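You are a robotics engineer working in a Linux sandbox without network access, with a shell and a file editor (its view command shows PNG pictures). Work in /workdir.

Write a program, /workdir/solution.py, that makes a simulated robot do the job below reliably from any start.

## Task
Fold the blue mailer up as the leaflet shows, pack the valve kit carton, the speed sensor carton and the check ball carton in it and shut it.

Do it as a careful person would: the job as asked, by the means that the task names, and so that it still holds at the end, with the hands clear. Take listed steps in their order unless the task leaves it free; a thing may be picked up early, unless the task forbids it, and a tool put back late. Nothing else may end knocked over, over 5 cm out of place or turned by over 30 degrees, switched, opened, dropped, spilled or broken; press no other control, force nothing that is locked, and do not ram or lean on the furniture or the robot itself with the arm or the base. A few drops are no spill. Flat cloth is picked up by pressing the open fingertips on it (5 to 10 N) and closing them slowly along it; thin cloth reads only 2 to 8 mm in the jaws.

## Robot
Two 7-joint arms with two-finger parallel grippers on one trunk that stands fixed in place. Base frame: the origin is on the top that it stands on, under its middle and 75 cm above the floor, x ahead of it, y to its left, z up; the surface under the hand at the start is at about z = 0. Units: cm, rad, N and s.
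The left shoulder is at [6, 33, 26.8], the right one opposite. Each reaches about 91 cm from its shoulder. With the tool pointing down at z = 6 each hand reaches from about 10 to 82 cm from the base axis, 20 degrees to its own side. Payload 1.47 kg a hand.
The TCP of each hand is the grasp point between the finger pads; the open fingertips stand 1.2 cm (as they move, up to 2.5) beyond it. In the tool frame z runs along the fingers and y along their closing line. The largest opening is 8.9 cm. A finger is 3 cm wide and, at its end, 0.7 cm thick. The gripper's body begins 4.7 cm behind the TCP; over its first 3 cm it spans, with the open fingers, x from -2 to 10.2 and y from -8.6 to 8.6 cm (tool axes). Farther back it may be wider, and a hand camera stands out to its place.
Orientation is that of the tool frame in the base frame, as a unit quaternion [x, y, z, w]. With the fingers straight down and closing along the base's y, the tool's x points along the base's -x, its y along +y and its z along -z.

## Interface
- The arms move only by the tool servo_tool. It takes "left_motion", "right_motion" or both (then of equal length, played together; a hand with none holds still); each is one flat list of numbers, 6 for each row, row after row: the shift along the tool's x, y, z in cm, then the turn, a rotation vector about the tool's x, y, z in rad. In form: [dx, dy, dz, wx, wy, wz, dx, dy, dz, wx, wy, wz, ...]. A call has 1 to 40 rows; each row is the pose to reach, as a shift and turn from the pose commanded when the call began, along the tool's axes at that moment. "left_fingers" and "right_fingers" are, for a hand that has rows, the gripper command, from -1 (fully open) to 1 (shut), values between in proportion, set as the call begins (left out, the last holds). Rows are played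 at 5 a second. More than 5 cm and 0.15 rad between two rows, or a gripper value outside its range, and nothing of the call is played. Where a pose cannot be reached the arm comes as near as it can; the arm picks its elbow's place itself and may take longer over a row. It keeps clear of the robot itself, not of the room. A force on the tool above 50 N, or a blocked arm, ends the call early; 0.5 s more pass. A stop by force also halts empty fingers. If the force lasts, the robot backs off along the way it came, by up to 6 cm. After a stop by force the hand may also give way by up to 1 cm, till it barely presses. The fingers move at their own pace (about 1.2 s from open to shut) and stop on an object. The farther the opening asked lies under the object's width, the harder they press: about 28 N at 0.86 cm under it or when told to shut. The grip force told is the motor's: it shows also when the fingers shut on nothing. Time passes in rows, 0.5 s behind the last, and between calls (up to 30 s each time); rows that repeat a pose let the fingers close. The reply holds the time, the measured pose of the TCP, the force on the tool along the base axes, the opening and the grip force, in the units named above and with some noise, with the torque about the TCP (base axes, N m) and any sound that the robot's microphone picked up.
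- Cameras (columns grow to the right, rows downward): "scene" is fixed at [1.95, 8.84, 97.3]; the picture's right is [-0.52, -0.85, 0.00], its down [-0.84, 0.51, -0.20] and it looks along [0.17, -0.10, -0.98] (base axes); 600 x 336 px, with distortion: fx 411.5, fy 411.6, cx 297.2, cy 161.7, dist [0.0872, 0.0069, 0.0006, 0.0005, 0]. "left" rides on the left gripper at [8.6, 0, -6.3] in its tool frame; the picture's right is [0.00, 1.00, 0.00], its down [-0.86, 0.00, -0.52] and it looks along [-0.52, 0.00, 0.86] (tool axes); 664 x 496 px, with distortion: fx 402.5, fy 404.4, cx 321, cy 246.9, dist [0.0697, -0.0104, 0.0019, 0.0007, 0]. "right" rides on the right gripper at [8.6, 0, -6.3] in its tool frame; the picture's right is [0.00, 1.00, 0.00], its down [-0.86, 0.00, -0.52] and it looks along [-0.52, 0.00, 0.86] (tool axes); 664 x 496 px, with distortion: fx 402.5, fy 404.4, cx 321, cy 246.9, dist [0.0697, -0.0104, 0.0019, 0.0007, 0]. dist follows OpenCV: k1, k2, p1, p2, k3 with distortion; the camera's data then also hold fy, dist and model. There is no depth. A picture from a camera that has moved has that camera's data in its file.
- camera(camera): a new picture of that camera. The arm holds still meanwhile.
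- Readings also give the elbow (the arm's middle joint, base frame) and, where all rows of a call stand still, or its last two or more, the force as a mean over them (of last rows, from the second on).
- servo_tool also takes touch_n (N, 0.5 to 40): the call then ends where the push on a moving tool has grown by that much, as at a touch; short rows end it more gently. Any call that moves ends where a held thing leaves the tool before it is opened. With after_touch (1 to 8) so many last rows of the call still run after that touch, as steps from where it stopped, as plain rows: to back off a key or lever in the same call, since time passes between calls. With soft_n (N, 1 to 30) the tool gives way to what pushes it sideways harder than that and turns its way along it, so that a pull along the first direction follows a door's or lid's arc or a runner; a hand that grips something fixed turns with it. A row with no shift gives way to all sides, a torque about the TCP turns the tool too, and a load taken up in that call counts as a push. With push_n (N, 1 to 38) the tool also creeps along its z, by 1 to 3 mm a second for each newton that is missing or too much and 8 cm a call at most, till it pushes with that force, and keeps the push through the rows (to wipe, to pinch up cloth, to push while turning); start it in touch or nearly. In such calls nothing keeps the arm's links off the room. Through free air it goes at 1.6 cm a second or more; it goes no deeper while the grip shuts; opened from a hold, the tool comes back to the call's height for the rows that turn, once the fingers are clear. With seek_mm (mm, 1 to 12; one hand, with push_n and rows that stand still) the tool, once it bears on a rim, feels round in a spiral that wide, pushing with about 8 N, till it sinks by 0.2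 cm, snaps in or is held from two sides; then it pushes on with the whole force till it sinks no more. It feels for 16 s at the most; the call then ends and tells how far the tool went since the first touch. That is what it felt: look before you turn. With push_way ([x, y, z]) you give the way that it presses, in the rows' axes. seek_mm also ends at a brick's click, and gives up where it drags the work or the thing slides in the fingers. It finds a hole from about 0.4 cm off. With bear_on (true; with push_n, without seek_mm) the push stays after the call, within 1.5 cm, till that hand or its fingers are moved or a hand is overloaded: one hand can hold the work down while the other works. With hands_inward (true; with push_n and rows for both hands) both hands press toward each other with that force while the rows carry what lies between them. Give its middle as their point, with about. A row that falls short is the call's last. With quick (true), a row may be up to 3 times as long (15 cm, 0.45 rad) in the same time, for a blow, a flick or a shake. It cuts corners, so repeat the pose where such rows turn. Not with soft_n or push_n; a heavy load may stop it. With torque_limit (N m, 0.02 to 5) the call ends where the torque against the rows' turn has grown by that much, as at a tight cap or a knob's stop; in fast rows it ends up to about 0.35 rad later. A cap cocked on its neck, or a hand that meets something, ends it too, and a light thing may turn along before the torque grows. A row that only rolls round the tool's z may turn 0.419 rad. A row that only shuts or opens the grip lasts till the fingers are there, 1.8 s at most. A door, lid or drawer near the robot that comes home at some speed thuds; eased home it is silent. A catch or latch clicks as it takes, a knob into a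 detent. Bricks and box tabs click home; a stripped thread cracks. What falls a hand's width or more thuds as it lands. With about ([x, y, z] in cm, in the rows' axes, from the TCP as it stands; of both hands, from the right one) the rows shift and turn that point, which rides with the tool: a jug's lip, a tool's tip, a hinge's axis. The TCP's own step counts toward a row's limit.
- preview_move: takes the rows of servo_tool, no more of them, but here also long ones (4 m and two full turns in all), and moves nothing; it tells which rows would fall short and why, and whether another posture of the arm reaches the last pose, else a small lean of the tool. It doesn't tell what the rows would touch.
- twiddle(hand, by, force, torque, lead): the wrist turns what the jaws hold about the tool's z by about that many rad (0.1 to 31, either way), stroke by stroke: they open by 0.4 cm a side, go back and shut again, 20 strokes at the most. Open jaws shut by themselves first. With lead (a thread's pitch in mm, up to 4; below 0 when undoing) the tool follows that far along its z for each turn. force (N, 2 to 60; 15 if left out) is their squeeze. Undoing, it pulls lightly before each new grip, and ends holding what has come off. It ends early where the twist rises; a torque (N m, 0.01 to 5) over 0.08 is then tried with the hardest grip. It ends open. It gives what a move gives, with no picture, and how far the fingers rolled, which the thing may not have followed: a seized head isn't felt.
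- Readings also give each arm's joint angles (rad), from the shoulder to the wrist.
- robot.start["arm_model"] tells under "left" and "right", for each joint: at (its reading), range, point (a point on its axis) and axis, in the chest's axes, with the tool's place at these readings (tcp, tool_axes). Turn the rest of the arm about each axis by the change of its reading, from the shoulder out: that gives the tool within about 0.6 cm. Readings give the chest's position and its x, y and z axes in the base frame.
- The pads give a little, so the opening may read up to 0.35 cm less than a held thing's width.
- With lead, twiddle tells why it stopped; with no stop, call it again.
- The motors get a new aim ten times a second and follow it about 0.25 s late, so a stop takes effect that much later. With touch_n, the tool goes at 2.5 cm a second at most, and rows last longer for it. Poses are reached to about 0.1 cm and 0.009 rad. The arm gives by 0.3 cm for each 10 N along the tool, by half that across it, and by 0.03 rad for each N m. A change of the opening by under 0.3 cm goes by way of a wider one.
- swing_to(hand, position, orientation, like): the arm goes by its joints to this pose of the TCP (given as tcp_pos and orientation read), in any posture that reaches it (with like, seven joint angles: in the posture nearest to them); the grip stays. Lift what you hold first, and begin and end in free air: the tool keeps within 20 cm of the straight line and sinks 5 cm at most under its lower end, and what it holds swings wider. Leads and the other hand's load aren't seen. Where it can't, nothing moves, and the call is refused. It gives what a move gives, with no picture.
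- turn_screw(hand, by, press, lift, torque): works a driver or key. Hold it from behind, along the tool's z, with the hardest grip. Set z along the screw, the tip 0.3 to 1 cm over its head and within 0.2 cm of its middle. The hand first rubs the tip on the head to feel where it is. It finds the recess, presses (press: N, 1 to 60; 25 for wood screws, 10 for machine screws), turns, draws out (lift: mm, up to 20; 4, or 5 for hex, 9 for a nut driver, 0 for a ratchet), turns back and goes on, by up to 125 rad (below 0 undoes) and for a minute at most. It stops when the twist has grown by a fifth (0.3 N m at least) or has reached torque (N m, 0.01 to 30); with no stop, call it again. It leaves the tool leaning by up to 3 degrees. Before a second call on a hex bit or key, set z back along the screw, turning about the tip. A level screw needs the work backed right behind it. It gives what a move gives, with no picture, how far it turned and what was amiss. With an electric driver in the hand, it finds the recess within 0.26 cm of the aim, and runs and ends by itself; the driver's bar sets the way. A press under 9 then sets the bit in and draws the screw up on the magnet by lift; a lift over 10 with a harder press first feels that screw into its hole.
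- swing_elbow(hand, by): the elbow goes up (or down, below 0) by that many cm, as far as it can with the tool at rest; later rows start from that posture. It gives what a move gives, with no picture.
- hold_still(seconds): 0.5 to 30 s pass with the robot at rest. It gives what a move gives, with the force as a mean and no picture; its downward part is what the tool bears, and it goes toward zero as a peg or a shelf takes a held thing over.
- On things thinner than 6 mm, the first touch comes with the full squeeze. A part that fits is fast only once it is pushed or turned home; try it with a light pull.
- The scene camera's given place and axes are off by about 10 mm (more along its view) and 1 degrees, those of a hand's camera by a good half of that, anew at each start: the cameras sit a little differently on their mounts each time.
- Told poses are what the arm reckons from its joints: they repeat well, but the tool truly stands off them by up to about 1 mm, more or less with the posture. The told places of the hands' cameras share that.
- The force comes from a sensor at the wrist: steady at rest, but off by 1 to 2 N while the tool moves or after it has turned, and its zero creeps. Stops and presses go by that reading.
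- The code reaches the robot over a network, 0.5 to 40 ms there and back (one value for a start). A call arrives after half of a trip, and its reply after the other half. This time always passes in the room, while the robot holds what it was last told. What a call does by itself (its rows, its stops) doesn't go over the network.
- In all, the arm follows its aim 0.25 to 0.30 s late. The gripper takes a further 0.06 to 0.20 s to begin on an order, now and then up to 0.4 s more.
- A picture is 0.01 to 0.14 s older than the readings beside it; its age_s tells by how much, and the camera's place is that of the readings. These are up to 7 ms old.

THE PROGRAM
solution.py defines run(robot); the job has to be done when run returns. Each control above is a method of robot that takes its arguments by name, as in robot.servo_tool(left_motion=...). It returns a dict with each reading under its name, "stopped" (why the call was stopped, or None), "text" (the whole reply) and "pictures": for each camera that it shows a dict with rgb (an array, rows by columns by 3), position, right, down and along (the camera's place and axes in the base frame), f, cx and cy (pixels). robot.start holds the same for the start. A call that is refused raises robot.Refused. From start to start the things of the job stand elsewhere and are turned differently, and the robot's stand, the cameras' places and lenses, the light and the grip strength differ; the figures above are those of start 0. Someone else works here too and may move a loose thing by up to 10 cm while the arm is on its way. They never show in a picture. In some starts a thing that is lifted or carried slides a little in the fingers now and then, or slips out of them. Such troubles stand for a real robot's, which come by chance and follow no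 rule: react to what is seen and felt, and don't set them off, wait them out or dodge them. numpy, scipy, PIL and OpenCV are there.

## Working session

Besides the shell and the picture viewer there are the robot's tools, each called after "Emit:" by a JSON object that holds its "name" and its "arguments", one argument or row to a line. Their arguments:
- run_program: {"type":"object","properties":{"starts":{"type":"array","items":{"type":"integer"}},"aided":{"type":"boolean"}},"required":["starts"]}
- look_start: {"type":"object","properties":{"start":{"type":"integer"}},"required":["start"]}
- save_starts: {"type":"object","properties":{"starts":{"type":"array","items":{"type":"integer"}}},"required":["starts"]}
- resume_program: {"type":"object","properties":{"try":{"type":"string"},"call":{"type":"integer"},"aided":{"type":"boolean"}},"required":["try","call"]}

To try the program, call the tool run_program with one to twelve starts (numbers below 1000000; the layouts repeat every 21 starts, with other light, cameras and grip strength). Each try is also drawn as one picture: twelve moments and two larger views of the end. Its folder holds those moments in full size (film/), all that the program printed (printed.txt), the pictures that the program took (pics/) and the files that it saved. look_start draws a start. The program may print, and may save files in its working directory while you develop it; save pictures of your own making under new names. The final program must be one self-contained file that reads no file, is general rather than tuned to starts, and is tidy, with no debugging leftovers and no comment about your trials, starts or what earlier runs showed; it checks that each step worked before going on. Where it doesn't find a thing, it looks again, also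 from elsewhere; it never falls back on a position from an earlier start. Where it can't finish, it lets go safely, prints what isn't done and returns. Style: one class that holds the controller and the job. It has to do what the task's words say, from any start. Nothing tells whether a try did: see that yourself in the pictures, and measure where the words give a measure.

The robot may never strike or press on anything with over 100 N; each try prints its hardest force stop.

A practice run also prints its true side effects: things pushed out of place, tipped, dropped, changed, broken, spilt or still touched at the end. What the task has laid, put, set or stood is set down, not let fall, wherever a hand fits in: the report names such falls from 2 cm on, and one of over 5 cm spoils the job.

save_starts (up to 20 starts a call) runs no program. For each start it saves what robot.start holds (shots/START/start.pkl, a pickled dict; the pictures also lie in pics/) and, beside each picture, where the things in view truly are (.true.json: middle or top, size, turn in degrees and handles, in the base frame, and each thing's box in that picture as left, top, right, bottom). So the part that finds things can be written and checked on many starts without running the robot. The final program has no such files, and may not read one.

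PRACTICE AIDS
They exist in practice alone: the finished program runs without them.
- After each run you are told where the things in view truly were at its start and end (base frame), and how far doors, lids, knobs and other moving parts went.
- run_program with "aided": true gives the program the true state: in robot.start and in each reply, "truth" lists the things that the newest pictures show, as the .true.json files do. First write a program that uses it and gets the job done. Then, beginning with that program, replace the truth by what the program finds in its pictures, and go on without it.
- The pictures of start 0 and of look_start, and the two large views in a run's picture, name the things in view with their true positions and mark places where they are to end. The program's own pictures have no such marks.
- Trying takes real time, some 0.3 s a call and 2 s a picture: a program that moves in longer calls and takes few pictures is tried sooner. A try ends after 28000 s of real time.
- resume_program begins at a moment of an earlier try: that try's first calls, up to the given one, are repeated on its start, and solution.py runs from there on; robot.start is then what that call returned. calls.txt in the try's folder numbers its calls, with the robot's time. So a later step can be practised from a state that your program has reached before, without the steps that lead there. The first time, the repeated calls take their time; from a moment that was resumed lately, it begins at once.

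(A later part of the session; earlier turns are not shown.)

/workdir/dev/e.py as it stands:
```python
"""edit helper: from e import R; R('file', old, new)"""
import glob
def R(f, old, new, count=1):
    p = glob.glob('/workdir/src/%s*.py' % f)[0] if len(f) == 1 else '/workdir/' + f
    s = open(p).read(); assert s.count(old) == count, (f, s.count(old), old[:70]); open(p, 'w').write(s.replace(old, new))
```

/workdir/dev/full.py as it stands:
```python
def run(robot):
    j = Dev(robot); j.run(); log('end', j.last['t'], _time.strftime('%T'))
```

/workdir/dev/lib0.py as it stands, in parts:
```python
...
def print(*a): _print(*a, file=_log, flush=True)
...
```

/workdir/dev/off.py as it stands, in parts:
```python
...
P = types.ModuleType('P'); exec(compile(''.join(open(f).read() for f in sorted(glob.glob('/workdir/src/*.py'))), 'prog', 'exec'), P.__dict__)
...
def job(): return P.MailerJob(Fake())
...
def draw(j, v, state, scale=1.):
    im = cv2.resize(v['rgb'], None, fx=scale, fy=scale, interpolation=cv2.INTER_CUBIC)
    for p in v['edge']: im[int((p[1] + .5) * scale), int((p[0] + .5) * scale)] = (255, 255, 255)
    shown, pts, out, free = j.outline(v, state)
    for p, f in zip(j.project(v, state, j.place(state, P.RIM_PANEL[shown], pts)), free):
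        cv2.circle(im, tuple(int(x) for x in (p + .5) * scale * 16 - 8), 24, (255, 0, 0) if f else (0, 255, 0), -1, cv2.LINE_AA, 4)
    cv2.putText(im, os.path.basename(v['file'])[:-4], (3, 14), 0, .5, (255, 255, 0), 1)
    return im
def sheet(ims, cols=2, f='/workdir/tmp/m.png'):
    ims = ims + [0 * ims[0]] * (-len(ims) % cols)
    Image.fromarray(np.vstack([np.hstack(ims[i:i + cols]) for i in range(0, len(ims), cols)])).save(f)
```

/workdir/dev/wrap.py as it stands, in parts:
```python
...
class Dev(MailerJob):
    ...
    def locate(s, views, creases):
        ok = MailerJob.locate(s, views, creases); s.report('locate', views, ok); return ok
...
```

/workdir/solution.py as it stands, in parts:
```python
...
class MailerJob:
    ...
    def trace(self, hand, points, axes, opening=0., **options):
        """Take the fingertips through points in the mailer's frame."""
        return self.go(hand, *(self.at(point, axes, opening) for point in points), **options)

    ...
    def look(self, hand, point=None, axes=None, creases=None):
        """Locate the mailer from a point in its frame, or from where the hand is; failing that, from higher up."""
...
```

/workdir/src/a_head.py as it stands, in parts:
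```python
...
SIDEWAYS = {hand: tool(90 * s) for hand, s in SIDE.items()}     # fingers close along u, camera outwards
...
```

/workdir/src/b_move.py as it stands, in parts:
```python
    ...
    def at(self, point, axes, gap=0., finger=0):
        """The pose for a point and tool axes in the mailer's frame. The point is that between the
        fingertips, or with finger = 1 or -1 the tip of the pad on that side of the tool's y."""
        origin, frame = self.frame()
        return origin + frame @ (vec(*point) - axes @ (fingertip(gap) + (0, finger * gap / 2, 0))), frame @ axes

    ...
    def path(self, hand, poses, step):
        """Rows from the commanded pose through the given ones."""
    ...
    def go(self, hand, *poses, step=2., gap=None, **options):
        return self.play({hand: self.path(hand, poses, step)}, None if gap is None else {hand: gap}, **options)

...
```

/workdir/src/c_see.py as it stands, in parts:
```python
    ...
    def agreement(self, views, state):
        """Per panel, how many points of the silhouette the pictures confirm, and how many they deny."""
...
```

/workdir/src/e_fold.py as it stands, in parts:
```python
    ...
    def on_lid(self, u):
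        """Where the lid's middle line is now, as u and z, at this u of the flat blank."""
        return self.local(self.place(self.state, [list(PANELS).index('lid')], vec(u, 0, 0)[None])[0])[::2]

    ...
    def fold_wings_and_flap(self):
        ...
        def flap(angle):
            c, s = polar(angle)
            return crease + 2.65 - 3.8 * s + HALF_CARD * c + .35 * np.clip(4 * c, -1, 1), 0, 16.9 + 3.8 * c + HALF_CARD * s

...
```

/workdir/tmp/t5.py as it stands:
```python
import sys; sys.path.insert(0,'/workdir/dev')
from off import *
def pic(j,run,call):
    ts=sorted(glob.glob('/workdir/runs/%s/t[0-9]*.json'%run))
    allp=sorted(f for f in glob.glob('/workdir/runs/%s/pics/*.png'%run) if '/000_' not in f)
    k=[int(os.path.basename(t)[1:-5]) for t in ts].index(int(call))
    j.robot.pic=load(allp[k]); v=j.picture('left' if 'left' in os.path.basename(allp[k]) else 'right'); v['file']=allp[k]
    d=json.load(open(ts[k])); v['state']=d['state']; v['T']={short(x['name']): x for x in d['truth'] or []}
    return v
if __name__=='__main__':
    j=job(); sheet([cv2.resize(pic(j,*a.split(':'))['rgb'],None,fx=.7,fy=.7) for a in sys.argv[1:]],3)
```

```bash
cd /workdir && dev/g 070 51 304 354 130 | grep -v "locate\|leave_wing\|let_go" | head -64; dev/g 070 50 331 378 110 | grep -A1 "fold_wing:" | grep -v "^--" | paste - - | sed -E 's/fold_wing:[0-9]+//; s/\(\[[^)]*\)//' | cut -c1-140 | head -20
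```

```text
 305 fold_wing:1151 l [11.01 12.37 12.04] F [-0 7 0] g 6.01 
 ~ ([25.2, -0.6, 0.2], -92.0) Lwing 6, front 90, back 85, Rwing 0
 307 fold_wing:1152 l [ 6.69 9.25 12.04] F [ 1 4 -1] g 6.01 
 ~ ([24.8, -0.3, 0.2], -90.0) Lwing 41, front 90, lid 8
 309 fold_wing:1153 l [ 6.63 6.07 11.94] F [ 0 7 -2] g 6.27 
 ~ ([25.2, -0.6, 0.3], -92.0) Lwing 69, front 90, lid 4
 311 fold_wing:1154 l [ 6.21 5.77 11.97] F [-1 7 1] g 2.84 
 ~ ([25.5, -0.9, 0.2], -95.0) Lwing 73, front 90, lid 1
 313 grip:226 l [ 6.1 6.49 12.09] F [ 1 5 -2] g 6.27 ERR 0.6/1 J[ 0.18 -0.25 0.12 2.86 1.54 1.01 0.64] 
 315 look:517 l [ 0.96 19.08 19.28] F [-0 -0 -1] g 6.01 
 317 fold_wing:1151 l [ 9.2 12.17 11.91] F [-1 1 -1] g 6.01 
 ~ ([24.8, -0.1, 0.2], -90.0) front 90, Lwing 38, back 91, Rwing 0, lid 2
 319 fold_wing:1152 l [ 4.95 9.18 11.97] F [ 1 3 -1] g 6.01 
 ~ ([24.8, -0.1, 0.3], -90.0) Lwing 86, front 90, lid 3
 321 fold_wing:1153 l [ 4.89 5.79 12.02] F [-1 2 -1] g 6.04 
 ~ ([24.8, -0.1, 0.2], -90.0) Lwing 134, front 90, lid -0, flap 4
 323 fold_wing:1154 l [ 4.74 5.63 12.03] F [ 3 2 -0] g 0.76 
 ~ ([24.6, 0.0, 0.2], -89.0) Lwing 172, front 90, lid -1, flap 4
 325 grip:226 r [-5.54 -6.04 2.44] F [-0 0 -0] g 3.0 
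 327 trace:276 r [ -3.09 -17.08 13.94] F [ 0 0 -0] g 3.0 
 ~ ([24.4, -0.2, 0.2], -89.0) Lwing 172, lid -2, flap 4, Rwing 0, back 91
 329 grip:226 l [ 4.53 5.91 12.15] F [-0 0 -0] g 6.04 
 331 look:517 l [-3.1 13.03 15.31] F [-0 -0 -1] g 6.04 
 333 trace:276 l [-5.89 6.41 7.59] F [ 0 0 -1] g 4.52 
 334 trace:276 l [-5.66 6.36 2.62] F [-1 0 0] g 4.52 
 335 grip:226 l [-5.66 6.36 2.49] F [-1 0 0] g 0.26 
 336 look:517 r [ 0.95 -19.05 19.05] F [ 0 -0 -0] g 3.0 
 338 fold_wing:1151 r [ 8.94 -12.45 12.08] F [ 1 -6 3] g 6.04 
 ~ ([25.2, 0.1, 0.2], -88.0) Rwing 8, front 90, Lwing 101, back 91, lid 1
 340 fold_wing:1152 r [ 4.63 -9.17 12.03] F [ 2 -1 2] g 6.11 
 ~ ([24.9, -0.2, 0.2], -90.0) Rwing 76, front 90, Lwing 101, lid 1
 342 fold_wing:1153 r [ 4.69 -5.81 12.06] F [ 1 -0 2] g 6.01 
 ~ ([25.0, -0.2, 0.2], -90.0) Rwing 133, front 90, lid 0, flap 4, Lwing 101
 344 fold_wing:1154 r [ 4.54 -5.71 12.13] F [ 5 -2 2] g 0.76 
 ~ ([24.6, -0.4, 0.2], -91.0) Rwing 172, front 90, lid 0, flap 4, Lwing 100
 346 grip:226 l [-5.33 6.31 2.46] F [-1 0 0] g 3.0 
 348 trace:276 l [10.31 0.01 20.81] F [-1 -0 0] g 4.59 
 ~ ([24.4, -0.1, 0.2], -93.0) Rwing 172, flap 4, lid -1, back 91, Lwing 100, front 90
 350 trace:276 l [ 2.86 0.05 16.24] F [0 1 4] g 4.72 
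 ~ ([24.4, -0.1, 0.2], -93.0) flap 96, Rwing 172, lid -0, Lwing 100, back 91, front 90
 352 grip:226 r [ 4.34 -5.89 12.2 ] F [-0 1 1] g 6.04 
 354 look:517 r [ -0.13 -22.02 19.41] F [ 0 0 -0] g 6.04 
 337  l [10.87 12.05 12.02] F [-1 -1 1] g 5.96 	 ~  Lwing 2, front 89, back 85, Rwing 0
 339  l [ 6.65 9.18 12.07] F [2 3 1] g 5.99 	 ~  Lwing 18, front 90, lid 12
 341  l [ 6.86 5.84 12.19] F [3 4 4] g 5.96 	 ~  Lwing 22, front 90, lid 21, Rwing 0
 343  l [ 6.34 5.65 12.53] F [-3 5 16] g 0.0 ERR 0.5/1 J[ 0.43 -0.28 -0.1 2.86 1.52 0.93 0.67] 	 ~  Lwing 22, front 90, lid 11, flap -5
 349  l [10.48 12.08 11.99] F [-1 -1 1] g 5.96 	 ~  front 91, Lwing 9, back 91, Rwing 0, lid 6
 351  l [ 6.29 9.15 12.1 ] F [2 2 2] g 5.99 	 ~  Lwing 25, front 91, lid 17
 353  l [ 6.4 6.05 12.17] F [2 8 3] g 6.16 	 ~  Lwing 41, front 91, lid 20, flap -8
 355  l [ 5.89 5.59 12.14] F [-1 1 4] g 0.0 	 ~  Lwing 32, front 90, lid 11, flap -5
 363  l [ 8.56 12.1 12 ] F [-1 -1 0] g 5.99 	 ~  Lwing 18, front 91, back 91, Rwing 0, lid 8
 365  l [ 4.3 9.11 12 ] F [ 1 2 -1] g 6.05 	 ~  Lwing 82, front 91, lid 10
 367  l [ 4.34 5.76 12.06] F [-1 1 0] g 6.05 	 ~  Lwing 137, front 91, lid 6, flap -5
 369  l [ 4.36 5.65 12.21] F [5 4 0] g 0.76 ERR 0.4/1 J[ 0.2 -0.36 0.17 2.94 1.61 0.98 0.64] 	 ~  Lwing 172, front 90, lid 1, flap -5
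```

```bash
cd /workdir && cat > tmp/ed3.py <<'EOF'
from e import R
R('e', "return self.at((self.on_lid(18.3)[0] + u + gap / 2, s * (v + .75), 12), axes, gap)", "return self.at((self.on_lid(17.3)[0] + u + gap / 2, s * (v + .75), 11), axes, gap)")
R('e', '''            self.go(hand, self.at((6, 22 * s, 16), SIDEWAYS[hand]), at(2, 16), at(2, 11.4), gap=6)
''', '''            self.go(hand, self.at((6, 22 * s, 16), SIDEWAYS[hand]), at(2.2, 16), at(2.2, 11.4), gap=6)
            self.state.update(back=91., lid=np.clip(self.state['lid'] + 2, 2, 8))     # the sweep takes up their play
''')
R('e', '''    def fold_wings_and_flap(self):
''', '''    def fold_wings_and_flap(self):
        """Fold both wings; then, while the right hand still holds its wing and the lid, the flap."""
''')
R('e', "        crease = self.on_lid(17.3)[0] - .15\n", "        crease = self.on_lid(20)[0]\n")
EOF
PYTHONPATH=dev python3 tmp/ed3.py; cat > tmp/t6.py <<'EOF'
import sys; sys.path.insert(0,'/workdir/tmp')
from t5 import *
def lock(j):
    j.locked={h+' '+n for h in ('left','right') for n in ('outer','strip','inner','front ear','back ear') if j.state[h+' inner']>60}
    for n in j.locked: j.state[n]={'strip':82,'inner':98}.get(n.split(' ',1)[1],90)
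def t(run,call,creases,**kw):
    j=job(); v=pic(j,run,call); j.state=dict(v['state'],**kw); lock(j); t0=time.time()
    ok=j.locate([v],creases); a=j.agreement([v],j.state)
    print(run,call,ok,a.sum(1),'%.1fs'%(time.time()-t0),np.array([j.state[k] for k in ('x','y','yaw')]),' '.join('%s %.0f/%s'%(n,j.state[n],v['T'].get(n,{}).get('now','-')) for n in P.CREASES if (n in creases or n in('lid','back') or abs(j.state[n]-v['state'][n])>6)), {n:int(c) for n,c in zip(P.PANELS,a[1]) if c>2})
    return draw(j,v,j.state,.7)
if __name__=='__main__':
    F={'front':(20,100),'left front ear':(-50,0),'right front ear':(-50,0)}; W={'lid':(-6,18),'back':(81,93)}; L={'lid':(20,92),'flap':(40,100)}
    ims=[t('070_start44',143,F),t('070_start45',108,F),t('070_start49',112,F),t('070_start51',242,{}),t('070_start50',383,W),t('070_start50',417,L),t('070_start51',371,L),t('070_start50',336,W),t('070_start51',304,W),t('070_start51',337,W),t('070_start50',385,W),t('070_start50',360,{'left wing':(0,70)})]
    sheet(ims[:9],3)
EOF
python3 tmp/t6.py
```

```text
070_start44 143 True [144.   5.] 0.8s [25.17  1.14 -0.95] front 84/- back 84/- lid 1/1.4 left front ear -19/-18.7 right front ear -8/-18.7 {}
070_start45 108 True [140.  25.] 0.9s [24.52  1.3   0.04] front 31/- back 57/56.5 lid 1/- left front ear -41/0.3 right front ear -8/0.6 {'front': 3, 'left front ear': 10, 'left wing': 5, 'left outer': 7}
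070_start49 112 True [112.  10.] 0.6s [24.99  1.1  -0.72] front 90/89.7 back 57/- lid 1/- left front ear -34/-34.5 right front ear -32/-34.5 {'left front ear': 4, 'left wing': 6}
070_start51 242 True [111.  17.] 0.1s [24.96 -0.06  0.35] back 85/85.2 lid -2/0.4 {'left outer': 3, 'right wing': 8, 'right outer': 4}
070_start50 383 True [48.  0.] 0.2s [24.99 -0.29  1.13] back 90/90.6 lid 5/2.9 left front ear 90/- {}
070_start50 417 True [92.  0.] 0.5s [25.31 -0.52 -1.15] back 92/91.2 lid 44/45.0 flap 60/57.6 left front ear 90/89.5 right front ear 90/- right back ear 90/- {}
070_start51 371 True [88.  0.] 0.5s [25.06 -0.51 -3.58] back 92/91.2 lid 44/44.8 flap 60/59.7 right front ear 90/- right back ear 90/- {}
070_start50 336 True [72.  2.] 0.2s [25.11 -0.13  0.81] back 86/85.4 lid -1/0.3 {}
070_start51 304 True [67.  1.] 0.2s [25.1  -0.22  0.71] back 84/85.2 lid 0/0.4 {}
070_start51 337 True [52.  0.] 0.3s [24.9  -0.27 -0.59] back 91/91.1 lid 4/-1.1 {}
070_start50 385 True [57.  0.] 0.3s [24.96 -0.31  1.21] back 84/90.6 lid 15/2.9 left front ear 90/- {}
070_start50 360 True [67.  5.] 0.5s [24.81 -0.32  0.35] back 93/91.2 lid 6/7.8 left wing 19/17.7 {}
```

View /workdir/tmp/m.png

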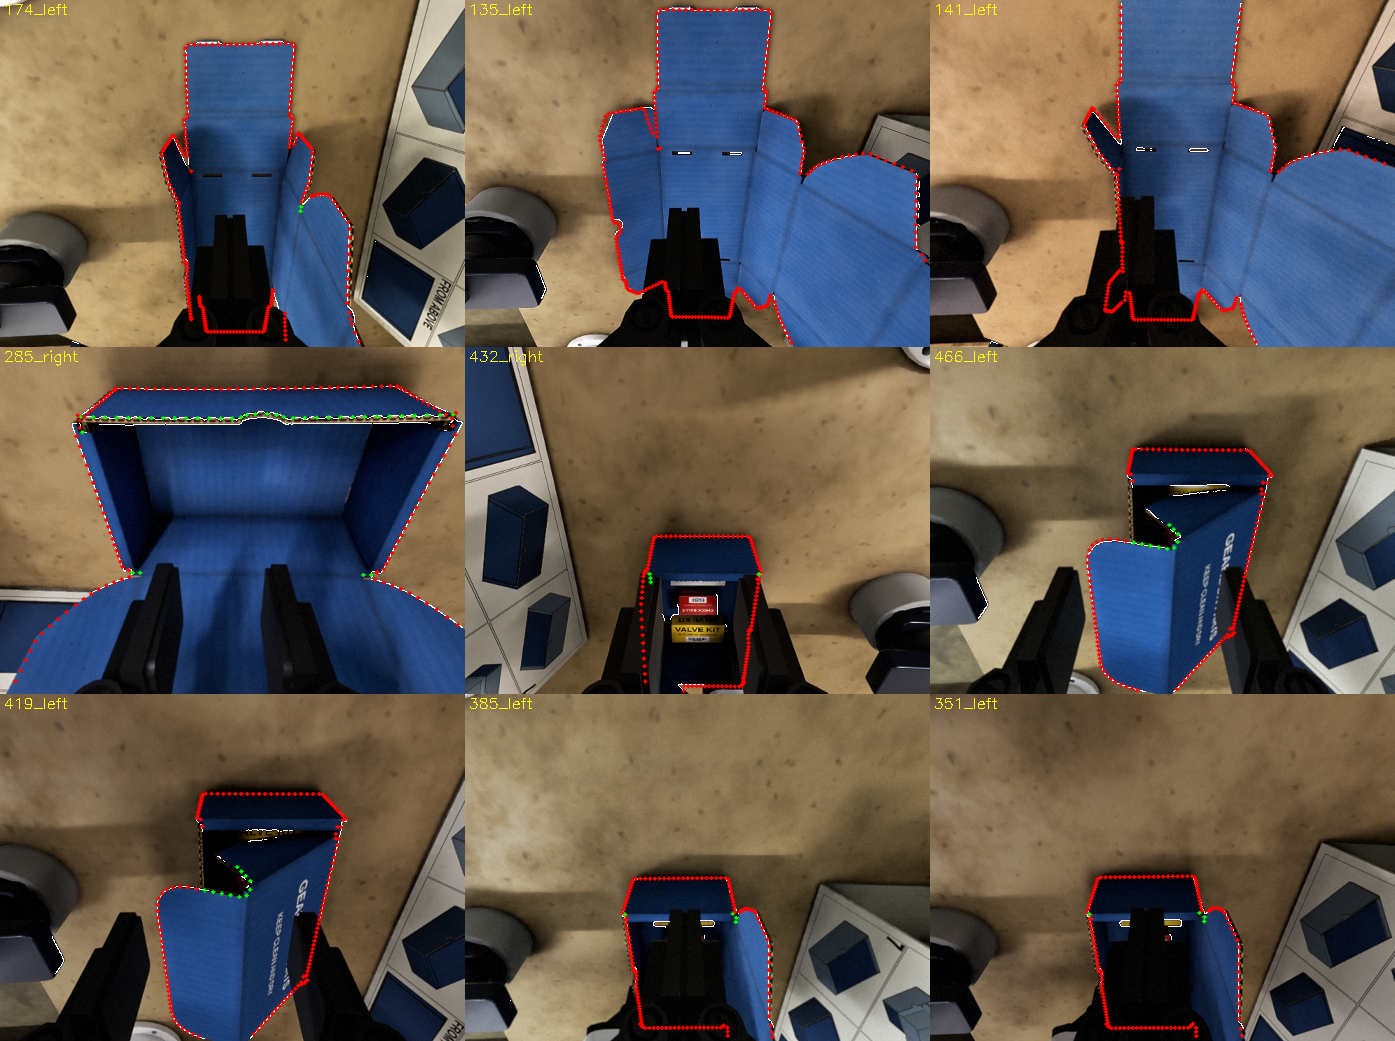

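```bash
cd /workdir && cat > tmp/ed4.py <<'EOF'
from e import R
R('e', '''            creases = {hand + ' wing': (0, 70)} if self.state[hand + ' wing'] else {'lid': (-6, 18), 'back': (81, 93)}
            self.look(hand, (-1, 19 * s, 19), SIDEWAYS[hand], creases)
''', '''            creases = {hand + ' wing': (0, 70)} if self.state[hand + ' wing'] else {'lid': (-6, 18)}
            self.trace(hand, [(-2, 17 * s, 20)], SIDEWAYS[hand], gap=0, step=3)
            self.look(hand, (-2, 13 * s, 20), SIDEWAYS[hand], creases)
''')
R('e', "self.go(hand, self.at((6, 22 * s, 16), SIDEWAYS[hand]), at(2.2, 16), at(2.2, 11.4), gap=6)", "self.trace(hand, [(-1, 20 * s, 20), (6, 22 * s, 16)], SIDEWAYS[hand], gap=6, step=3)\n            self.go(hand, at(2.2, 16), at(2.2, 11.4))")
R('e', "                self.state[hand + ' wing'] = 172.\n", "                self.state.update({hand + ' wing': 172., 'lid': self.state['lid'] - 2})\n")
EOF
PYTHONPATH=dev python3 tmp/ed4.py; dev/b dev dev/full.py; python3 -m pyflakes solution.py 2>/dev/null | head
```

```text
(no output)
```

Emit:
{"name": "run_program", "arguments": {
  "starts": [53,54,55,56,57,58,59,60,61,62,43,46],
  "aided": true
}}

```text
start 53: the program ran to its end; ended at 799 s after 410 calls; force stops 0; side effects: none; picture: runs/071_start53/film.png
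truly, at the start (base frame, cm): blue mailer middle [4.5, -16.5, 0.2], turned -78.0 degrees; valve kit carton middle [28.7, 22.5, 0.9], turned 180.0 degrees; blue mailer inside top [4.9, -16.4, 0.3], turned -78.0 degrees; speed sensor carton middle [31.1, -30.3, 0.9], turned -170.0 degrees; check ball carton middle [22.6, -32.1, 0.8], turned 109.0 degrees; leaflet middle [52.7, 5.5, 13.3], turned -89.0 degrees; blue mailer tuck flap middle [28.9, -11.1, 0.2], turned to 0.0 degrees (shut 90.0, open 0.0); blue mailer lid middle [21.1, -12.8, 0.2], turned to 0.0 degrees (shut 90.0, open 0.0); blue mailer left lid wing middle [18.8, -2.6, 0.2], turned to 0.0 degrees (shut 90.0, open 0.0); blue mailer right lid wing middle [23.3, -23.1, 0.2], turned to 0.0 degrees (shut 90.0, open 0.0); blue mailer back wall middle [12.9, -14.7, 0.2], turned to -0.0 degrees (shut 90.0, open 0.0); blue mailer left back ear middle [10.3, -3.6, 0.2], turned to 0.0 degrees (shut 90.0, open 0.0)
truly, at the end (base frame, cm): blue mailer middle [25.1, -0.2, 0.2], turned -91.0 degrees; blue mailer left wall top middle [25.3, 8.8, 6.5], turned to 81.4 degrees (shut 90.0, open 0.0); blue mailer left lid wing middle [24.9, 7.6, 5.2], turned to 100.1 degrees (shut 90.0, open 0.0); blue mailer lid middle [25.2, -0.2, 7.5], turned to 77.6 degrees (shut 90.0, open 0.0); blue mailer left inner wall middle [25.3, 8.5, 3.5], turned to 97.9 degrees (shut 90.0, open 0.0); blue mailer left outer wall middle [25.3, 9.2, 3.3], turned to 89.6 degrees (shut 90.0, open 0.0); blue mailer tuck flap middle [20.0, -0.1, 5.7], turned to 100.0 degrees (shut 90.0, open 0.0); blue mailer right wall top middle [24.9, -9.2, 6.5], turned to 79.8 degrees (shut 90.0, open 0.0); blue mailer right lid wing middle [24.6,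 -7.9, 5.3], turned to 102.8 degrees (shut 90.0, open 0.0); blue mailer front wall middle [19.7, -0.1, 3.3], turned to 89.8 degrees (shut 90.0, open 0.0); blue mailer right outer wall middle [24.9, -9.5, 3.3], turned to 89.6 degrees (shut 90.0, open 0.0); blue mailer right inner wall middle [24.9, -8.8, 3.5], turned to 99.5 degrees (shut 90.0, open 0.0); blue mailer back wall middle [30.4, -0.3, 3.3], turned to 91.2 degrees (shut 90.0, open 0.0); leaflet middle [52.7, 5.5, 13.3], turned -89.0 degrees
truly, parts that move: blue mailer tuck flap turns from 90 (shut) to 0 (open) degrees: 0 at the start, 0 to 112.6 on the way, 100 at the end; blue mailer lid turns from 90 (shut) to 0 (open) degrees: 0 at the start, -1.1 to 78.7 on the way, 77.6 at the end; blue mailer left lid wing turns from 90 (shut) to 0 (open) degrees: 0 at the start, -0.1 to 172 on the way, 100.1 at the end; blue mailer right lid wing turns from 90 (shut) to 0 (open) degrees: 0 at the start, 0 to 172 on the way, 102.8 at the end; blue mailer back wall turns from 90 (shut) to 0 (open) degrees: -0 at the start, -0.1 to 148 on the way, 91.2 at the end; blue mailer left back ear turns from 90 (shut) to 0 (open) degrees: 0 at the start, -28.5 to 149.5 on the way, 89.5 at the end; blue mailer right inner wall turns from 90 (shut) to 0 (open) degrees: -0 at the start, -0 to 110.1 on the way, 99.5 at the end; blue mailer right back ear turns from 90 (shut) to 0 (open) degrees: -0 at the start, -28.5 to 145.8 on the way, 89.5 at the end

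start 54: the program ran to its end; ended at 746 s after 379 calls; force stops 0; side effects: none; picture: runs/071_start54/film.png
truly, at the start (base frame, cm): blue mailer middle [11.0, -15.5, 0.2], turned -77.0 degrees; valve kit carton middle [27.2, 9.6, 0.9], turned 36.0 degrees; blue mailer inside top [11.4, -15.4, 0.3], turned -77.0 degrees; speed sensor carton middle [8.5, -52.0, 0.9], turned 0.0 degrees; check ball carton middle [20.6, -44.4, 0.8], turned 4.0 degrees; leaflet middle [50.5, -11.0, 13.3], turned -94.0 degrees; blue mailer tuck flap middle [35.3, -10.0, 0.2], turned to 0.0 degrees (shut 90.0, open 0.0); blue mailer left lid wing middle [25.2, -1.5, 0.2], turned to 0.0 degrees (shut 90.0, open 0.0); blue mailer lid middle [27.5, -11.8, 0.2], turned to 0.0 degrees (shut 90.0, open 0.0); blue mailer left back ear middle [16.7, -2.6, 0.2], turned to -0.0 degrees (shut 90.0, open 0.0); blue mailer back wall middle [19.3, -13.6, 0.2], turned to -0.0 degrees (shut 90.0, open 0.0)
truly, at the end (base frame, cm): blue mailer middle [24.8, -0.4, 0.2], turned -91.0 degrees; blue mailer left wall top middle [24.9, 8.7, 6.5], turned to 81.0 degrees (shut 90.0, open 0.0); blue mailer left lid wing middle [24.6, 7.4, 5.2], turned to 100.7 degrees (shut 90.0, open 0.0); blue mailer lid middle [24.9, -0.4, 7.4], turned to 78.4 degrees (shut 90.0, open 0.0); blue mailer left inner wall middle [24.9, 8.3, 3.5], turned to 98.2 degrees (shut 90.0, open 0.0); blue mailer left outer wall middle [24.9, 9.0, 3.3], turned to 89.6 degrees (shut 90.0, open 0.0); blue mailer right wall top middle [24.6, -9.4, 6.5], turned to 81.0 degrees (shut 90.0, open 0.0); blue mailer tuck flap middle [19.7, -0.3, 5.5], turned to 99.7 degrees (shut 90.0, open 0.0); blue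 mailer right lid wing middle [24.3, -8.0, 5.2], turned to 102.8 degrees (shut 90.0, open 0.0); blue mailer front wall middle [19.4, -0.3, 3.3], turned to 90.3 degrees (shut 90.0, open 0.0); blue mailer right outer wall middle [24.6, -9.7, 3.3], turned to 89.6 degrees (shut 90.0, open 0.0); blue mailer right inner wall middle [24.6, -9.0, 3.5], turned to 98.3 degrees (shut 90.0, open 0.0); blue mailer back wall middle [30.1, -0.5, 3.3], turned to 91.2 degrees (shut 90.0, open 0.0); leaflet middle [50.5, -11.0, 13.3], turned -94.0 degrees
truly, parts that move: blue mailer tuck flap turns from 90 (shut) to 0 (open) degrees: 0 at the start, 0 to 110.3 on the way, 99.7 at the end; blue mailer left lid wing turns from 90 (shut) to 0 (open) degrees: 0 at the start, -0.2 to 172 on the way, 100.7 at the end; blue mailer lid turns from 90 (shut) to 0 (open) degrees: 0 at the start, -1.4 to 78.7 on the way, 78.4 at the end; blue mailer left back ear turns from 90 (shut) to 0 (open) degrees: -0 at the start, -34.6 to 146.2 on the way, 89.5 at the end; blue mailer back wall turns from 90 (shut) to 0 (open) degrees: -0 at the start, -0 to 149.4 on the way, 91.2 at the end; blue mailer right front ear turns from 90 (shut) to 0 (open) degrees: 0 at the start, -27.8 to 155.7 on the way, 89.5 at the end; blue mailer front wall turns from 90 (shut) to 0 (open) degrees: -0 at the start, -0 to 147.9 on the way, 90.3 at the end; blue mailer left outer wall turns from 90 (shut) to 0 (open) degrees: 0 at the start, 0 to 90.4 on the way, 89.6 at the end

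start 55: the program ran to its end; ended at 476 s after 230 calls; force stops 1, the hardest at 50 N; side effects: none; picture: runs/071_start55/film.png
truly, at the start (base frame, cm): blue mailer middle [9.0, 17.0, 0.2], turned -82.0 degrees; valve kit carton middle [25.6, 42.0, 0.9], turned -56.0 degrees; blue mailer inside top [9.4, 17.0, 0.3], turned -82.0 degrees; speed sensor carton middle [27.3, -4.1, 0.9], turned -45.0 degrees; check ball carton middle [16.4, -12.9, 0.8], turned 162.0 degrees; leaflet middle [49.5, 19.2, 13.3], turned -89.0 degrees; blue mailer right lid wing middle [27.3, 9.0, 0.2], turned to 0.0 degrees (shut 90.0, open 0.0); blue mailer tuck flap middle [33.7, 20.6, 0.2], turned to 0.0 degrees (shut 90.0, open 0.0); blue mailer left lid wing middle [24.2, 29.8, 0.2], turned to 0.0 degrees (shut 90.0, open 0.0); blue mailer lid middle [25.8, 19.4, 0.2], turned to 0.0 degrees (shut 90.0, open 0.0); blue mailer right back ear middle [19.0, 6.9, 0.2], turned to -0.0 degrees (shut 90.0, open 0.0)
truly, at the end (base frame, cm): blue mailer middle [29.8, 5.1, 0.2], turned -89.0 degrees; valve kit carton middle [25.6, 42.0, 0.9], turned -56.0 degrees; blue mailer inside top [30.2, 5.1, 0.3], turned -89.0 degrees; speed sensor carton middle [33.2, -33.4, 0.9], turned -150.0 degrees; check ball carton middle [28.7, -37.9, 0.8], turned 30.0 degrees; blue mailer tuck flap middle [34.2, 5.2, 19.5], turned to -4.2 degrees (shut 90.0, open 0.0); blue mailer right lid wing middle [35.4, -5.3, 11.6], turned to -0.5 degrees (shut 90.0, open 0.0); blue mailer left lid wing middle [34.6, 15.7, 11.6], turned to 8.0 degrees (shut 90.0, open 0.0); blue mailer lid middle [35.2, 5.2, 11.6], turned to 15.6 degrees (shut 90.0, open 0.0); blue mailer right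 wall top middle [30.0, -3.9, 6.5], turned to 81.6 degrees (shut 90.0, open 0.0); blue mailer right inner wall middle [30.0, -3.5, 3.5], turned to 97.7 degrees (shut 90.0, open 0.0); blue mailer right outer wall middle [30.0, -4.2, 3.3], turned to 89.6 degrees (shut 90.0, open 0.0); blue mailer right back ear middle [33.4, -3.8, 3.4], turned to 89.4 degrees (shut 90.0, open 0.0); blue mailer left back ear middle [33.1, 14.9, 3.4], turned to 73.7 degrees (shut 90.0, open 0.0); blue mailer left front ear middle [26.4, 14.6, 3.2], turned to 77.7 degrees (shut 90.0, open 0.0); blue mailer back wall middle [35.6, 5.3, 3.3], turned to 82.8 degrees (shut 90.0, open 0.0)
truly, parts that move: blue mailer right lid wing turns from 90 (shut) to 0 (open) degrees: 0 at the start, -0.6 to 0.5 on the way, -0.5 at the end; blue mailer tuck flap turns from 90 (shut) to 0 (open) degrees: 0 at the start, -5.8 to 89.3 on the way, -4.2 at the end; blue mailer left lid wing turns from 90 (shut) to 0 (open) degrees: 0 at the start, 0 to 10.6 on the way, 8 at the end; blue mailer lid turns from 90 (shut) to 0 (open) degrees: 0 at the start, 0 to 30.3 on the way, 15.6 at the end; blue mailer right back ear turns from 90 (shut) to 0 (open) degrees: -0 at the start, -27.6 to 145.6 on the way, 89.4 at the end; blue mailer left back ear turns from 90 (shut) to 0 (open) degrees: -0 at the start, -27.6 to 146.5 on the way, 73.7 at the end; blue mailer left outer wall turns from 90 (shut) to 0 (open) degrees: 0 at the start, -2 to 2 on the way, 0.7 at the end; blue mailer back wall turns from 90 (shut) to 0 (open) degrees: -0 at the start, -0 to 147.3 on the way, 82.8 at the end
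Stopped: stopped in row 2 (right hand): the force on the tool passed its limit at 50 N (the readings are from after the stop); the commanded pose is now the measured one. Not done: fold the left side wall, pack the valve kit carton, pack the speed sensor carton, pack the check ball carton, fold the wings and the flap, shut the lid.

start 56: the program ran to its end; ended at 759 s after 384 calls; force stops 0; side effects: none; picture: runs/071_start56/film.png
truly, at the start (base frame, cm): blue mailer middle [10.9, 14.5, 0.2], turned -86.0 degrees; blue mailer inside top [11.3, 14.6, 0.3], turned -86.0 degrees; speed sensor carton middle [26.2, -4.8, 0.9], turned -10.0 degrees; check ball carton middle [4.3, -13.4, 0.8], turned 77.0 degrees; leaflet middle [51.4, 9.3, 13.3], turned -92.0 degrees; blue mailer left lid wing middle [27.0, 26.3, 0.2], turned to 0.0 degrees (shut 90.0, open 0.0); blue mailer right lid wing middle [28.6, 5.3, 0.2], turned to 0.0 degrees (shut 90.0, open 0.0); blue mailer tuck flap middle [35.8, 16.4, 0.2], turned to 0.0 degrees (shut 90.0, open 0.0); blue mailer lid middle [27.8, 15.8, 0.2], turned to 0.0 degrees (shut 90.0, open 0.0); blue mailer left back ear middle [18.4, 26.5, 0.2], turned to -0.0 degrees (shut 90.0, open 0.0); blue mailer right back ear middle [20.1, 3.8, 0.2], turned to -0.0 degrees (shut 90.0, open 0.0); blue mailer left inner wall middle [9.4, 33.9, 0.2], turned to -0.0 degrees (shut 90.0, open 0.0); blue mailer back wall middle [19.4, 15.2, 0.2], turned to -0.0 degrees (shut 90.0, open 0.0)
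truly, at the end (base frame, cm): blue mailer middle [25.2, -0.3, 0.2], turned -90.0 degrees; blue mailer left wall top middle [25.2, 8.7, 6.5], turned to 80.9 degrees (shut 90.0, open 0.0); blue mailer left lid wing middle [25.0, 7.5, 5.3], turned to 100.3 degrees (shut 90.0, open 0.0); blue mailer lid middle [25.4, -0.3, 7.5], turned to 78.1 degrees (shut 90.0, open 0.0); blue mailer left inner wall middle [25.2, 8.4, 3.5], turned to 98.3 degrees (shut 90.0, open 0.0); blue mailer left outer wall middle [25.2, 9.1, 3.3], turned to 89.6 degrees (shut 90.0, open 0.0); blue mailer tuck flap middle [20.2, -0.2, 5.8], turned to 99.4 degrees (shut 90.0, open 0.0); blue mailer right wall top middle [25.1, -9.3, 6.5], turned to 80.0 degrees (shut 90.0, open 0.0); blue mailer right lid wing middle [24.9, -8.0, 5.3], turned to 102.7 degrees (shut 90.0, open 0.0); blue mailer front wall middle [19.8, -0.2, 3.3], turned to 90.1 degrees (shut 90.0, open 0.0); blue mailer right outer wall middle [25.1, -9.6, 3.3], turned to 89.6 degrees (shut 90.0, open 0.0); blue mailer right inner wall middle [25.1, -8.9, 3.5], turned to 99.3 degrees (shut 90.0, open 0.0); blue mailer back wall middle [30.6, -0.3, 3.3], turned to 90.2 degrees (shut 90.0, open 0.0); leaflet middle [51.4, 9.3, 13.3], turned -92.0 degrees
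truly, parts that move: blue mailer left lid wing turns from 90 (shut) to 0 (open) degrees: 0 at the start, 0 to 172 on the way, 100.3 at the end; blue mailer right lid wing turns from 90 (shut) to 0 (open) degrees: 0 at the start, 0 to 172 on the way, 102.7 at the end; blue mailer tuck flap turns from 90 (shut) to 0 (open) degrees: 0 at the start, -0.1 to 109.8 on the way, 99.4 at the end; blue mailer lid turns from 90 (shut) to 0 (open) degrees: 0 at the start, -0.9 to 80.4 on the way, 78.1 at the end; blue mailer left back ear turns from 90 (shut) to 0 (open) degrees: -0 at the start, -28.7 to 147.6 on the way, 89.5 at the end; blue mailer right back ear turns from 90 (shut) to 0 (open) degrees: -0 at the start, -28.7 to 147.9 on the way, 89.5 at the end; blue mailer left inner wall turns from 90 (shut) to 0 (open) degrees: -0 at the start, -0 to 109.5 on the way, 98.3 at the end; blue mailer back wall turns from 90 (shut) to 0 (open) degrees: -0 at the start, -0 to 147.9 on the way, 90.2 at the end

start 57: the program ran to its end; ended at 735 s after 343 calls; force stops 0; side effects: none; picture: runs/071_start57/film.png
truly, at the start (base frame, cm): blue mailer middle [6.6, 15.3, 0.2], turned -90.0 degrees; valve kit carton middle [18.7, 43.6, 0.9], turned 101.0 degrees; speed sensor carton middle [18.8, -8.7, 0.9], turned -86.0 degrees; check ball carton middle [0.1, -13.3, 0.8], turned -142.0 degrees; leaflet middle [50.5, 18.1, 13.3], turned -86.0 degrees; blue mailer tuck flap middle [31.6, 15.5, 0.2], turned to 0.0 degrees (shut 90.0, open 0.0); blue mailer right lid wing middle [23.6, 4.9, 0.2], turned to 0.0 degrees (shut 90.0, open 0.0); blue mailer lid middle [23.5, 15.4, 0.2], turned to 0.0 degrees (shut 90.0, open 0.0); blue mailer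 right back ear middle [15.1, 4.0, 0.2], turned to -0.0 degrees (shut 90.0, open 0.0); blue mailer back wall middle [15.2, 15.3, 0.2], turned to -0.0 degrees (shut 90.0, open 0.0)
truly, at the end (base frame, cm): blue mailer middle [14.7, 10.8, 0.2], turned -158.0 degrees; valve kit carton middle [20.0, 12.6, 1.2], turned 112.0 degrees; speed sensor carton middle [25.5, -5.5, 0.9], turned 180.0 degrees; check ball carton middle [25.4, 0.0, 0.8], turned 0.0 degrees; blue mailer tuck flap middle [17.2, 4.6, 19.7], turned to 4.1 degrees (shut 90.0, open 0.0); blue mailer left lid wing middle [26.8, 8.9, 11.7], turned to 0.2 degrees (shut 90.0, open 0.0); blue mailer left wall top middle [23.0, 14.2, 6.5], turned to 80.7 degrees (shut 90.0, open 0.0); blue mailer lid middle [17.1, 4.9, 11.7], turned to 1.1 degrees (shut 90.0, open 0.0); blue mailer left front ear middle [21.8, 17.2, 3.3], turned to 89.4 degrees (shut 90.0, open 0.0); blue mailer left inner wall middle [22.7, 14.1, 3.5], turned to 98.5 degrees (shut 90.0, open 0.0); blue mailer left outer wall middle [23.4, 14.3, 3.3], turned to 89.6 degrees (shut 90.0, open 0.0); blue mailer left back ear middle [24.3, 11.1, 3.4], turned to 89.4 degrees (shut 90.0, open 0.0); blue mailer right lid wing middle [7.3, 1.0, 11.7], turned to 0.4 degrees (shut 90.0, open 0.0); blue mailer front wall middle [12.6, 16.1, 3.3], turned to 85.8 degrees (shut 90.0, open 0.0); blue mailer back wall middle [16.8, 5.6, 3.3], turned to 84.7 degrees (shut 90.0, open 0.0); blue mailer right wall top middle [6.3, 7.5, 6.5], turned to 80.4 degrees (shut 90.0, open 0.0)
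truly, parts that move: blue mailer tuck flap turns from 90 (shut) to 0 (open) degrees: 0 at the start, -0.2 to 89.4 on the way, 4.1 at the end; blue mailer right lid wing turns from 90 (shut) to 0 (open) degrees: 0 at the start, 0 to 0.9 on the way, 0.4 at the end; blue mailer lid turns from 90 (shut) to 0 (open) degrees: 0 at the start, -0.3 to 4.3 on the way, 1.1 at the end; blue mailer right back ear turns from 90 (shut) to 0 (open) degrees: -0 at the start, -29.7 to 147.8 on the way, 89.4 at the end; blue mailer back wall turns from 90 (shut) to 0 (open) degrees: -0 at the start, -0.1 to 148.3 on the way, 84.7 at the end; blue mailer left outer wall turns from 90 (shut) to 0 (open) degrees: 0 at the start, 0 to 90.4 on the way, 89.6 at the end; blue mailer right inner wall turns from 90 (shut) to 0 (open) degrees: -0 at the start, -0 to 109.3 on the way, 98.9 at the end; blue mailer right wall top turns from 90 (shut) to 0 (open) degrees: -0 at the start, -0.4 to 89.4 on the way, 80.4 at the end
Stopped: the mailer is not to be found. Not done: fold the wings and the flap, shut the lid.

start 58: the program ran to its end; ended at 691 s after 336 calls; force stops 0; side effects: none; picture: runs/071_start58/film.png
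truly, at the start (base frame, cm): blue mailer middle [14.8, 8.8, 0.2], turned -89.0 degrees; valve kit carton middle [27.3, 35.5, 0.9], turned -65.0 degrees; blue mailer inside top [15.2, 8.8, 0.3], turned -89.0 degrees; speed sensor carton middle [24.7, -26.9, 0.9], turned 114.0 degrees; check ball carton middle [26.3, -39.0, 0.8], turned 81.0 degrees; leaflet middle [52.4, 11.2, 13.3], turned -92.0 degrees; blue mailer tuck flap middle [39.8, 9.4, 0.2], turned to 0.0 degrees (shut 90.0, open 0.0); blue mailer right lid wing middle [32.0, -1.3, 0.2], turned to 0.0 degrees (shut 90.0, open 0.0); blue mailer lid middle [31.8, 9.2, 0.2], turned to 0.0 degrees (shut 90.0, open 0.0); blue mailer left lid wing middle [31.5, 19.8, 0.2], turned to 0.0 degrees (shut 90.0, open 0.0); blue mailer back wall middle [23.4, 9.0, 0.2], turned to -0.0 degrees (shut 90.0, open 0.0); blue mailer right back ear middle [23.5, -2.4, 0.2], turned to -0.0 degrees (shut 90.0, open 0.0); blue mailer left back ear middle [22.9, 20.4, 0.2], turned to -0.0 degrees (shut 90.0, open 0.0); blue mailer right inner wall middle [15.3, -10.6, 0.2], turned to -0.0 degrees (shut 90.0, open 0.0); blue mailer right wall top middle [15.2, -7.2, 0.2], turned to -0.0 degrees (shut 90.0, open 0.0); blue mailer right outer wall middle [15.1, -3.7, 0.2], turned to 0.0 degrees (shut 90.0, open 0.0)
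truly, at the end (base frame, cm): blue mailer middle [24.9, -0.2, 0.2], turned -92.0 degrees; valve kit carton middle [25.6, 5.2, 1.2], turned 179.0 degrees; blue mailer inside top [25.3, -0.2, 0.3], turned -92.0 degrees; speed sensor carton middle [25.2, -5.6, 1.2], turned -1.0 degrees; check ball carton middle [25.5, -0.1, 1.1], turned -2.0 degrees; blue mailer tuck flap middle [27.7, -0.2, 18.3], turned to 58.9 degrees (shut 90.0, open 0.0); blue mailer lid middle [30.2, -0.3, 11.7], turned to 1.4 degrees (shut 90.0, open 0.0); blue mailer right lid wing middle [27.8, -7.9, 11.7], turned to 103.0 degrees (shut 90.0, open 0.0); blue mailer left lid wing middle [28.2, 7.5, 11.7], turned to 100.5 degrees (shut 90.0, open 0.0); blue mailer right wall top middle [24.6, -9.2, 6.5], turned to 80.3 degrees (shut 90.0, open 0.0); blue mailer left wall top middle [25.1, 8.9, 6.5], turned to 81.3 degrees (shut 90.0, open 0.0); blue mailer right inner wall middle [24.7, -8.8, 3.5], turned to 98.9 degrees (shut 90.0, open 0.0); blue mailer back wall middle [30.3, -0.3, 3.3], turned to 89.5 degrees (shut 90.0, open 0.0); blue mailer right outer wall middle [24.6, -9.5, 3.3], turned to 89.6 degrees (shut 90.0, open 0.0); blue mailer right back ear middle [27.7, -9.3, 3.2], turned to 89.5 degrees (shut 90.0, open 0.0); blue mailer right front ear middle [21.6, -9.1, 3.2], turned to 89.5 degrees (shut 90.0, open 0.0)
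truly, parts that move: blue mailer tuck flap turns from 90 (shut) to 0 (open) degrees: 0 at the start, 0 to 100 on the way, 58.9 at the end; blue mailer right lid wing turns from 90 (shut) to 0 (open) degrees: 0 at the start, 0 to 172 on the way, 103 at the end; blue mailer lid turns from 90 (shut) to 0 (open) degrees: 0 at the start, -0.8 to 7.3 on the way, 1.4 at the end; blue mailer left lid wing turns from 90 (shut) to 0 (open) degrees: 0 at the start, 0 to 172 on the way, 100.5 at the end; blue mailer back wall turns from 90 (shut) to 0 (open) degrees: -0 at the start, -0 to 148.1 on the way, 89.5 at the end; blue mailer right back ear turns from 90 (shut) to 0 (open) degrees: -0 at the start, -29 to 146.2 on the way, 89.5 at the end; blue mailer left back ear turns from 90 (shut) to 0 (open) degrees: -0 at the start, -29 to 149.5 on the way, 89.5 at the end; blue mailer right inner wall turns from 90 (shut) to 0 (open) degrees: -0 at the start, -0 to 109.6 on the way, 98.9 at the end
Stopped: there is nothing to hold down. Not done: shut the lid.

start 59: the program ran to its end; ended at 475 s after 236 calls; force stops 0; side effects: none; picture: runs/071_start59/film.png
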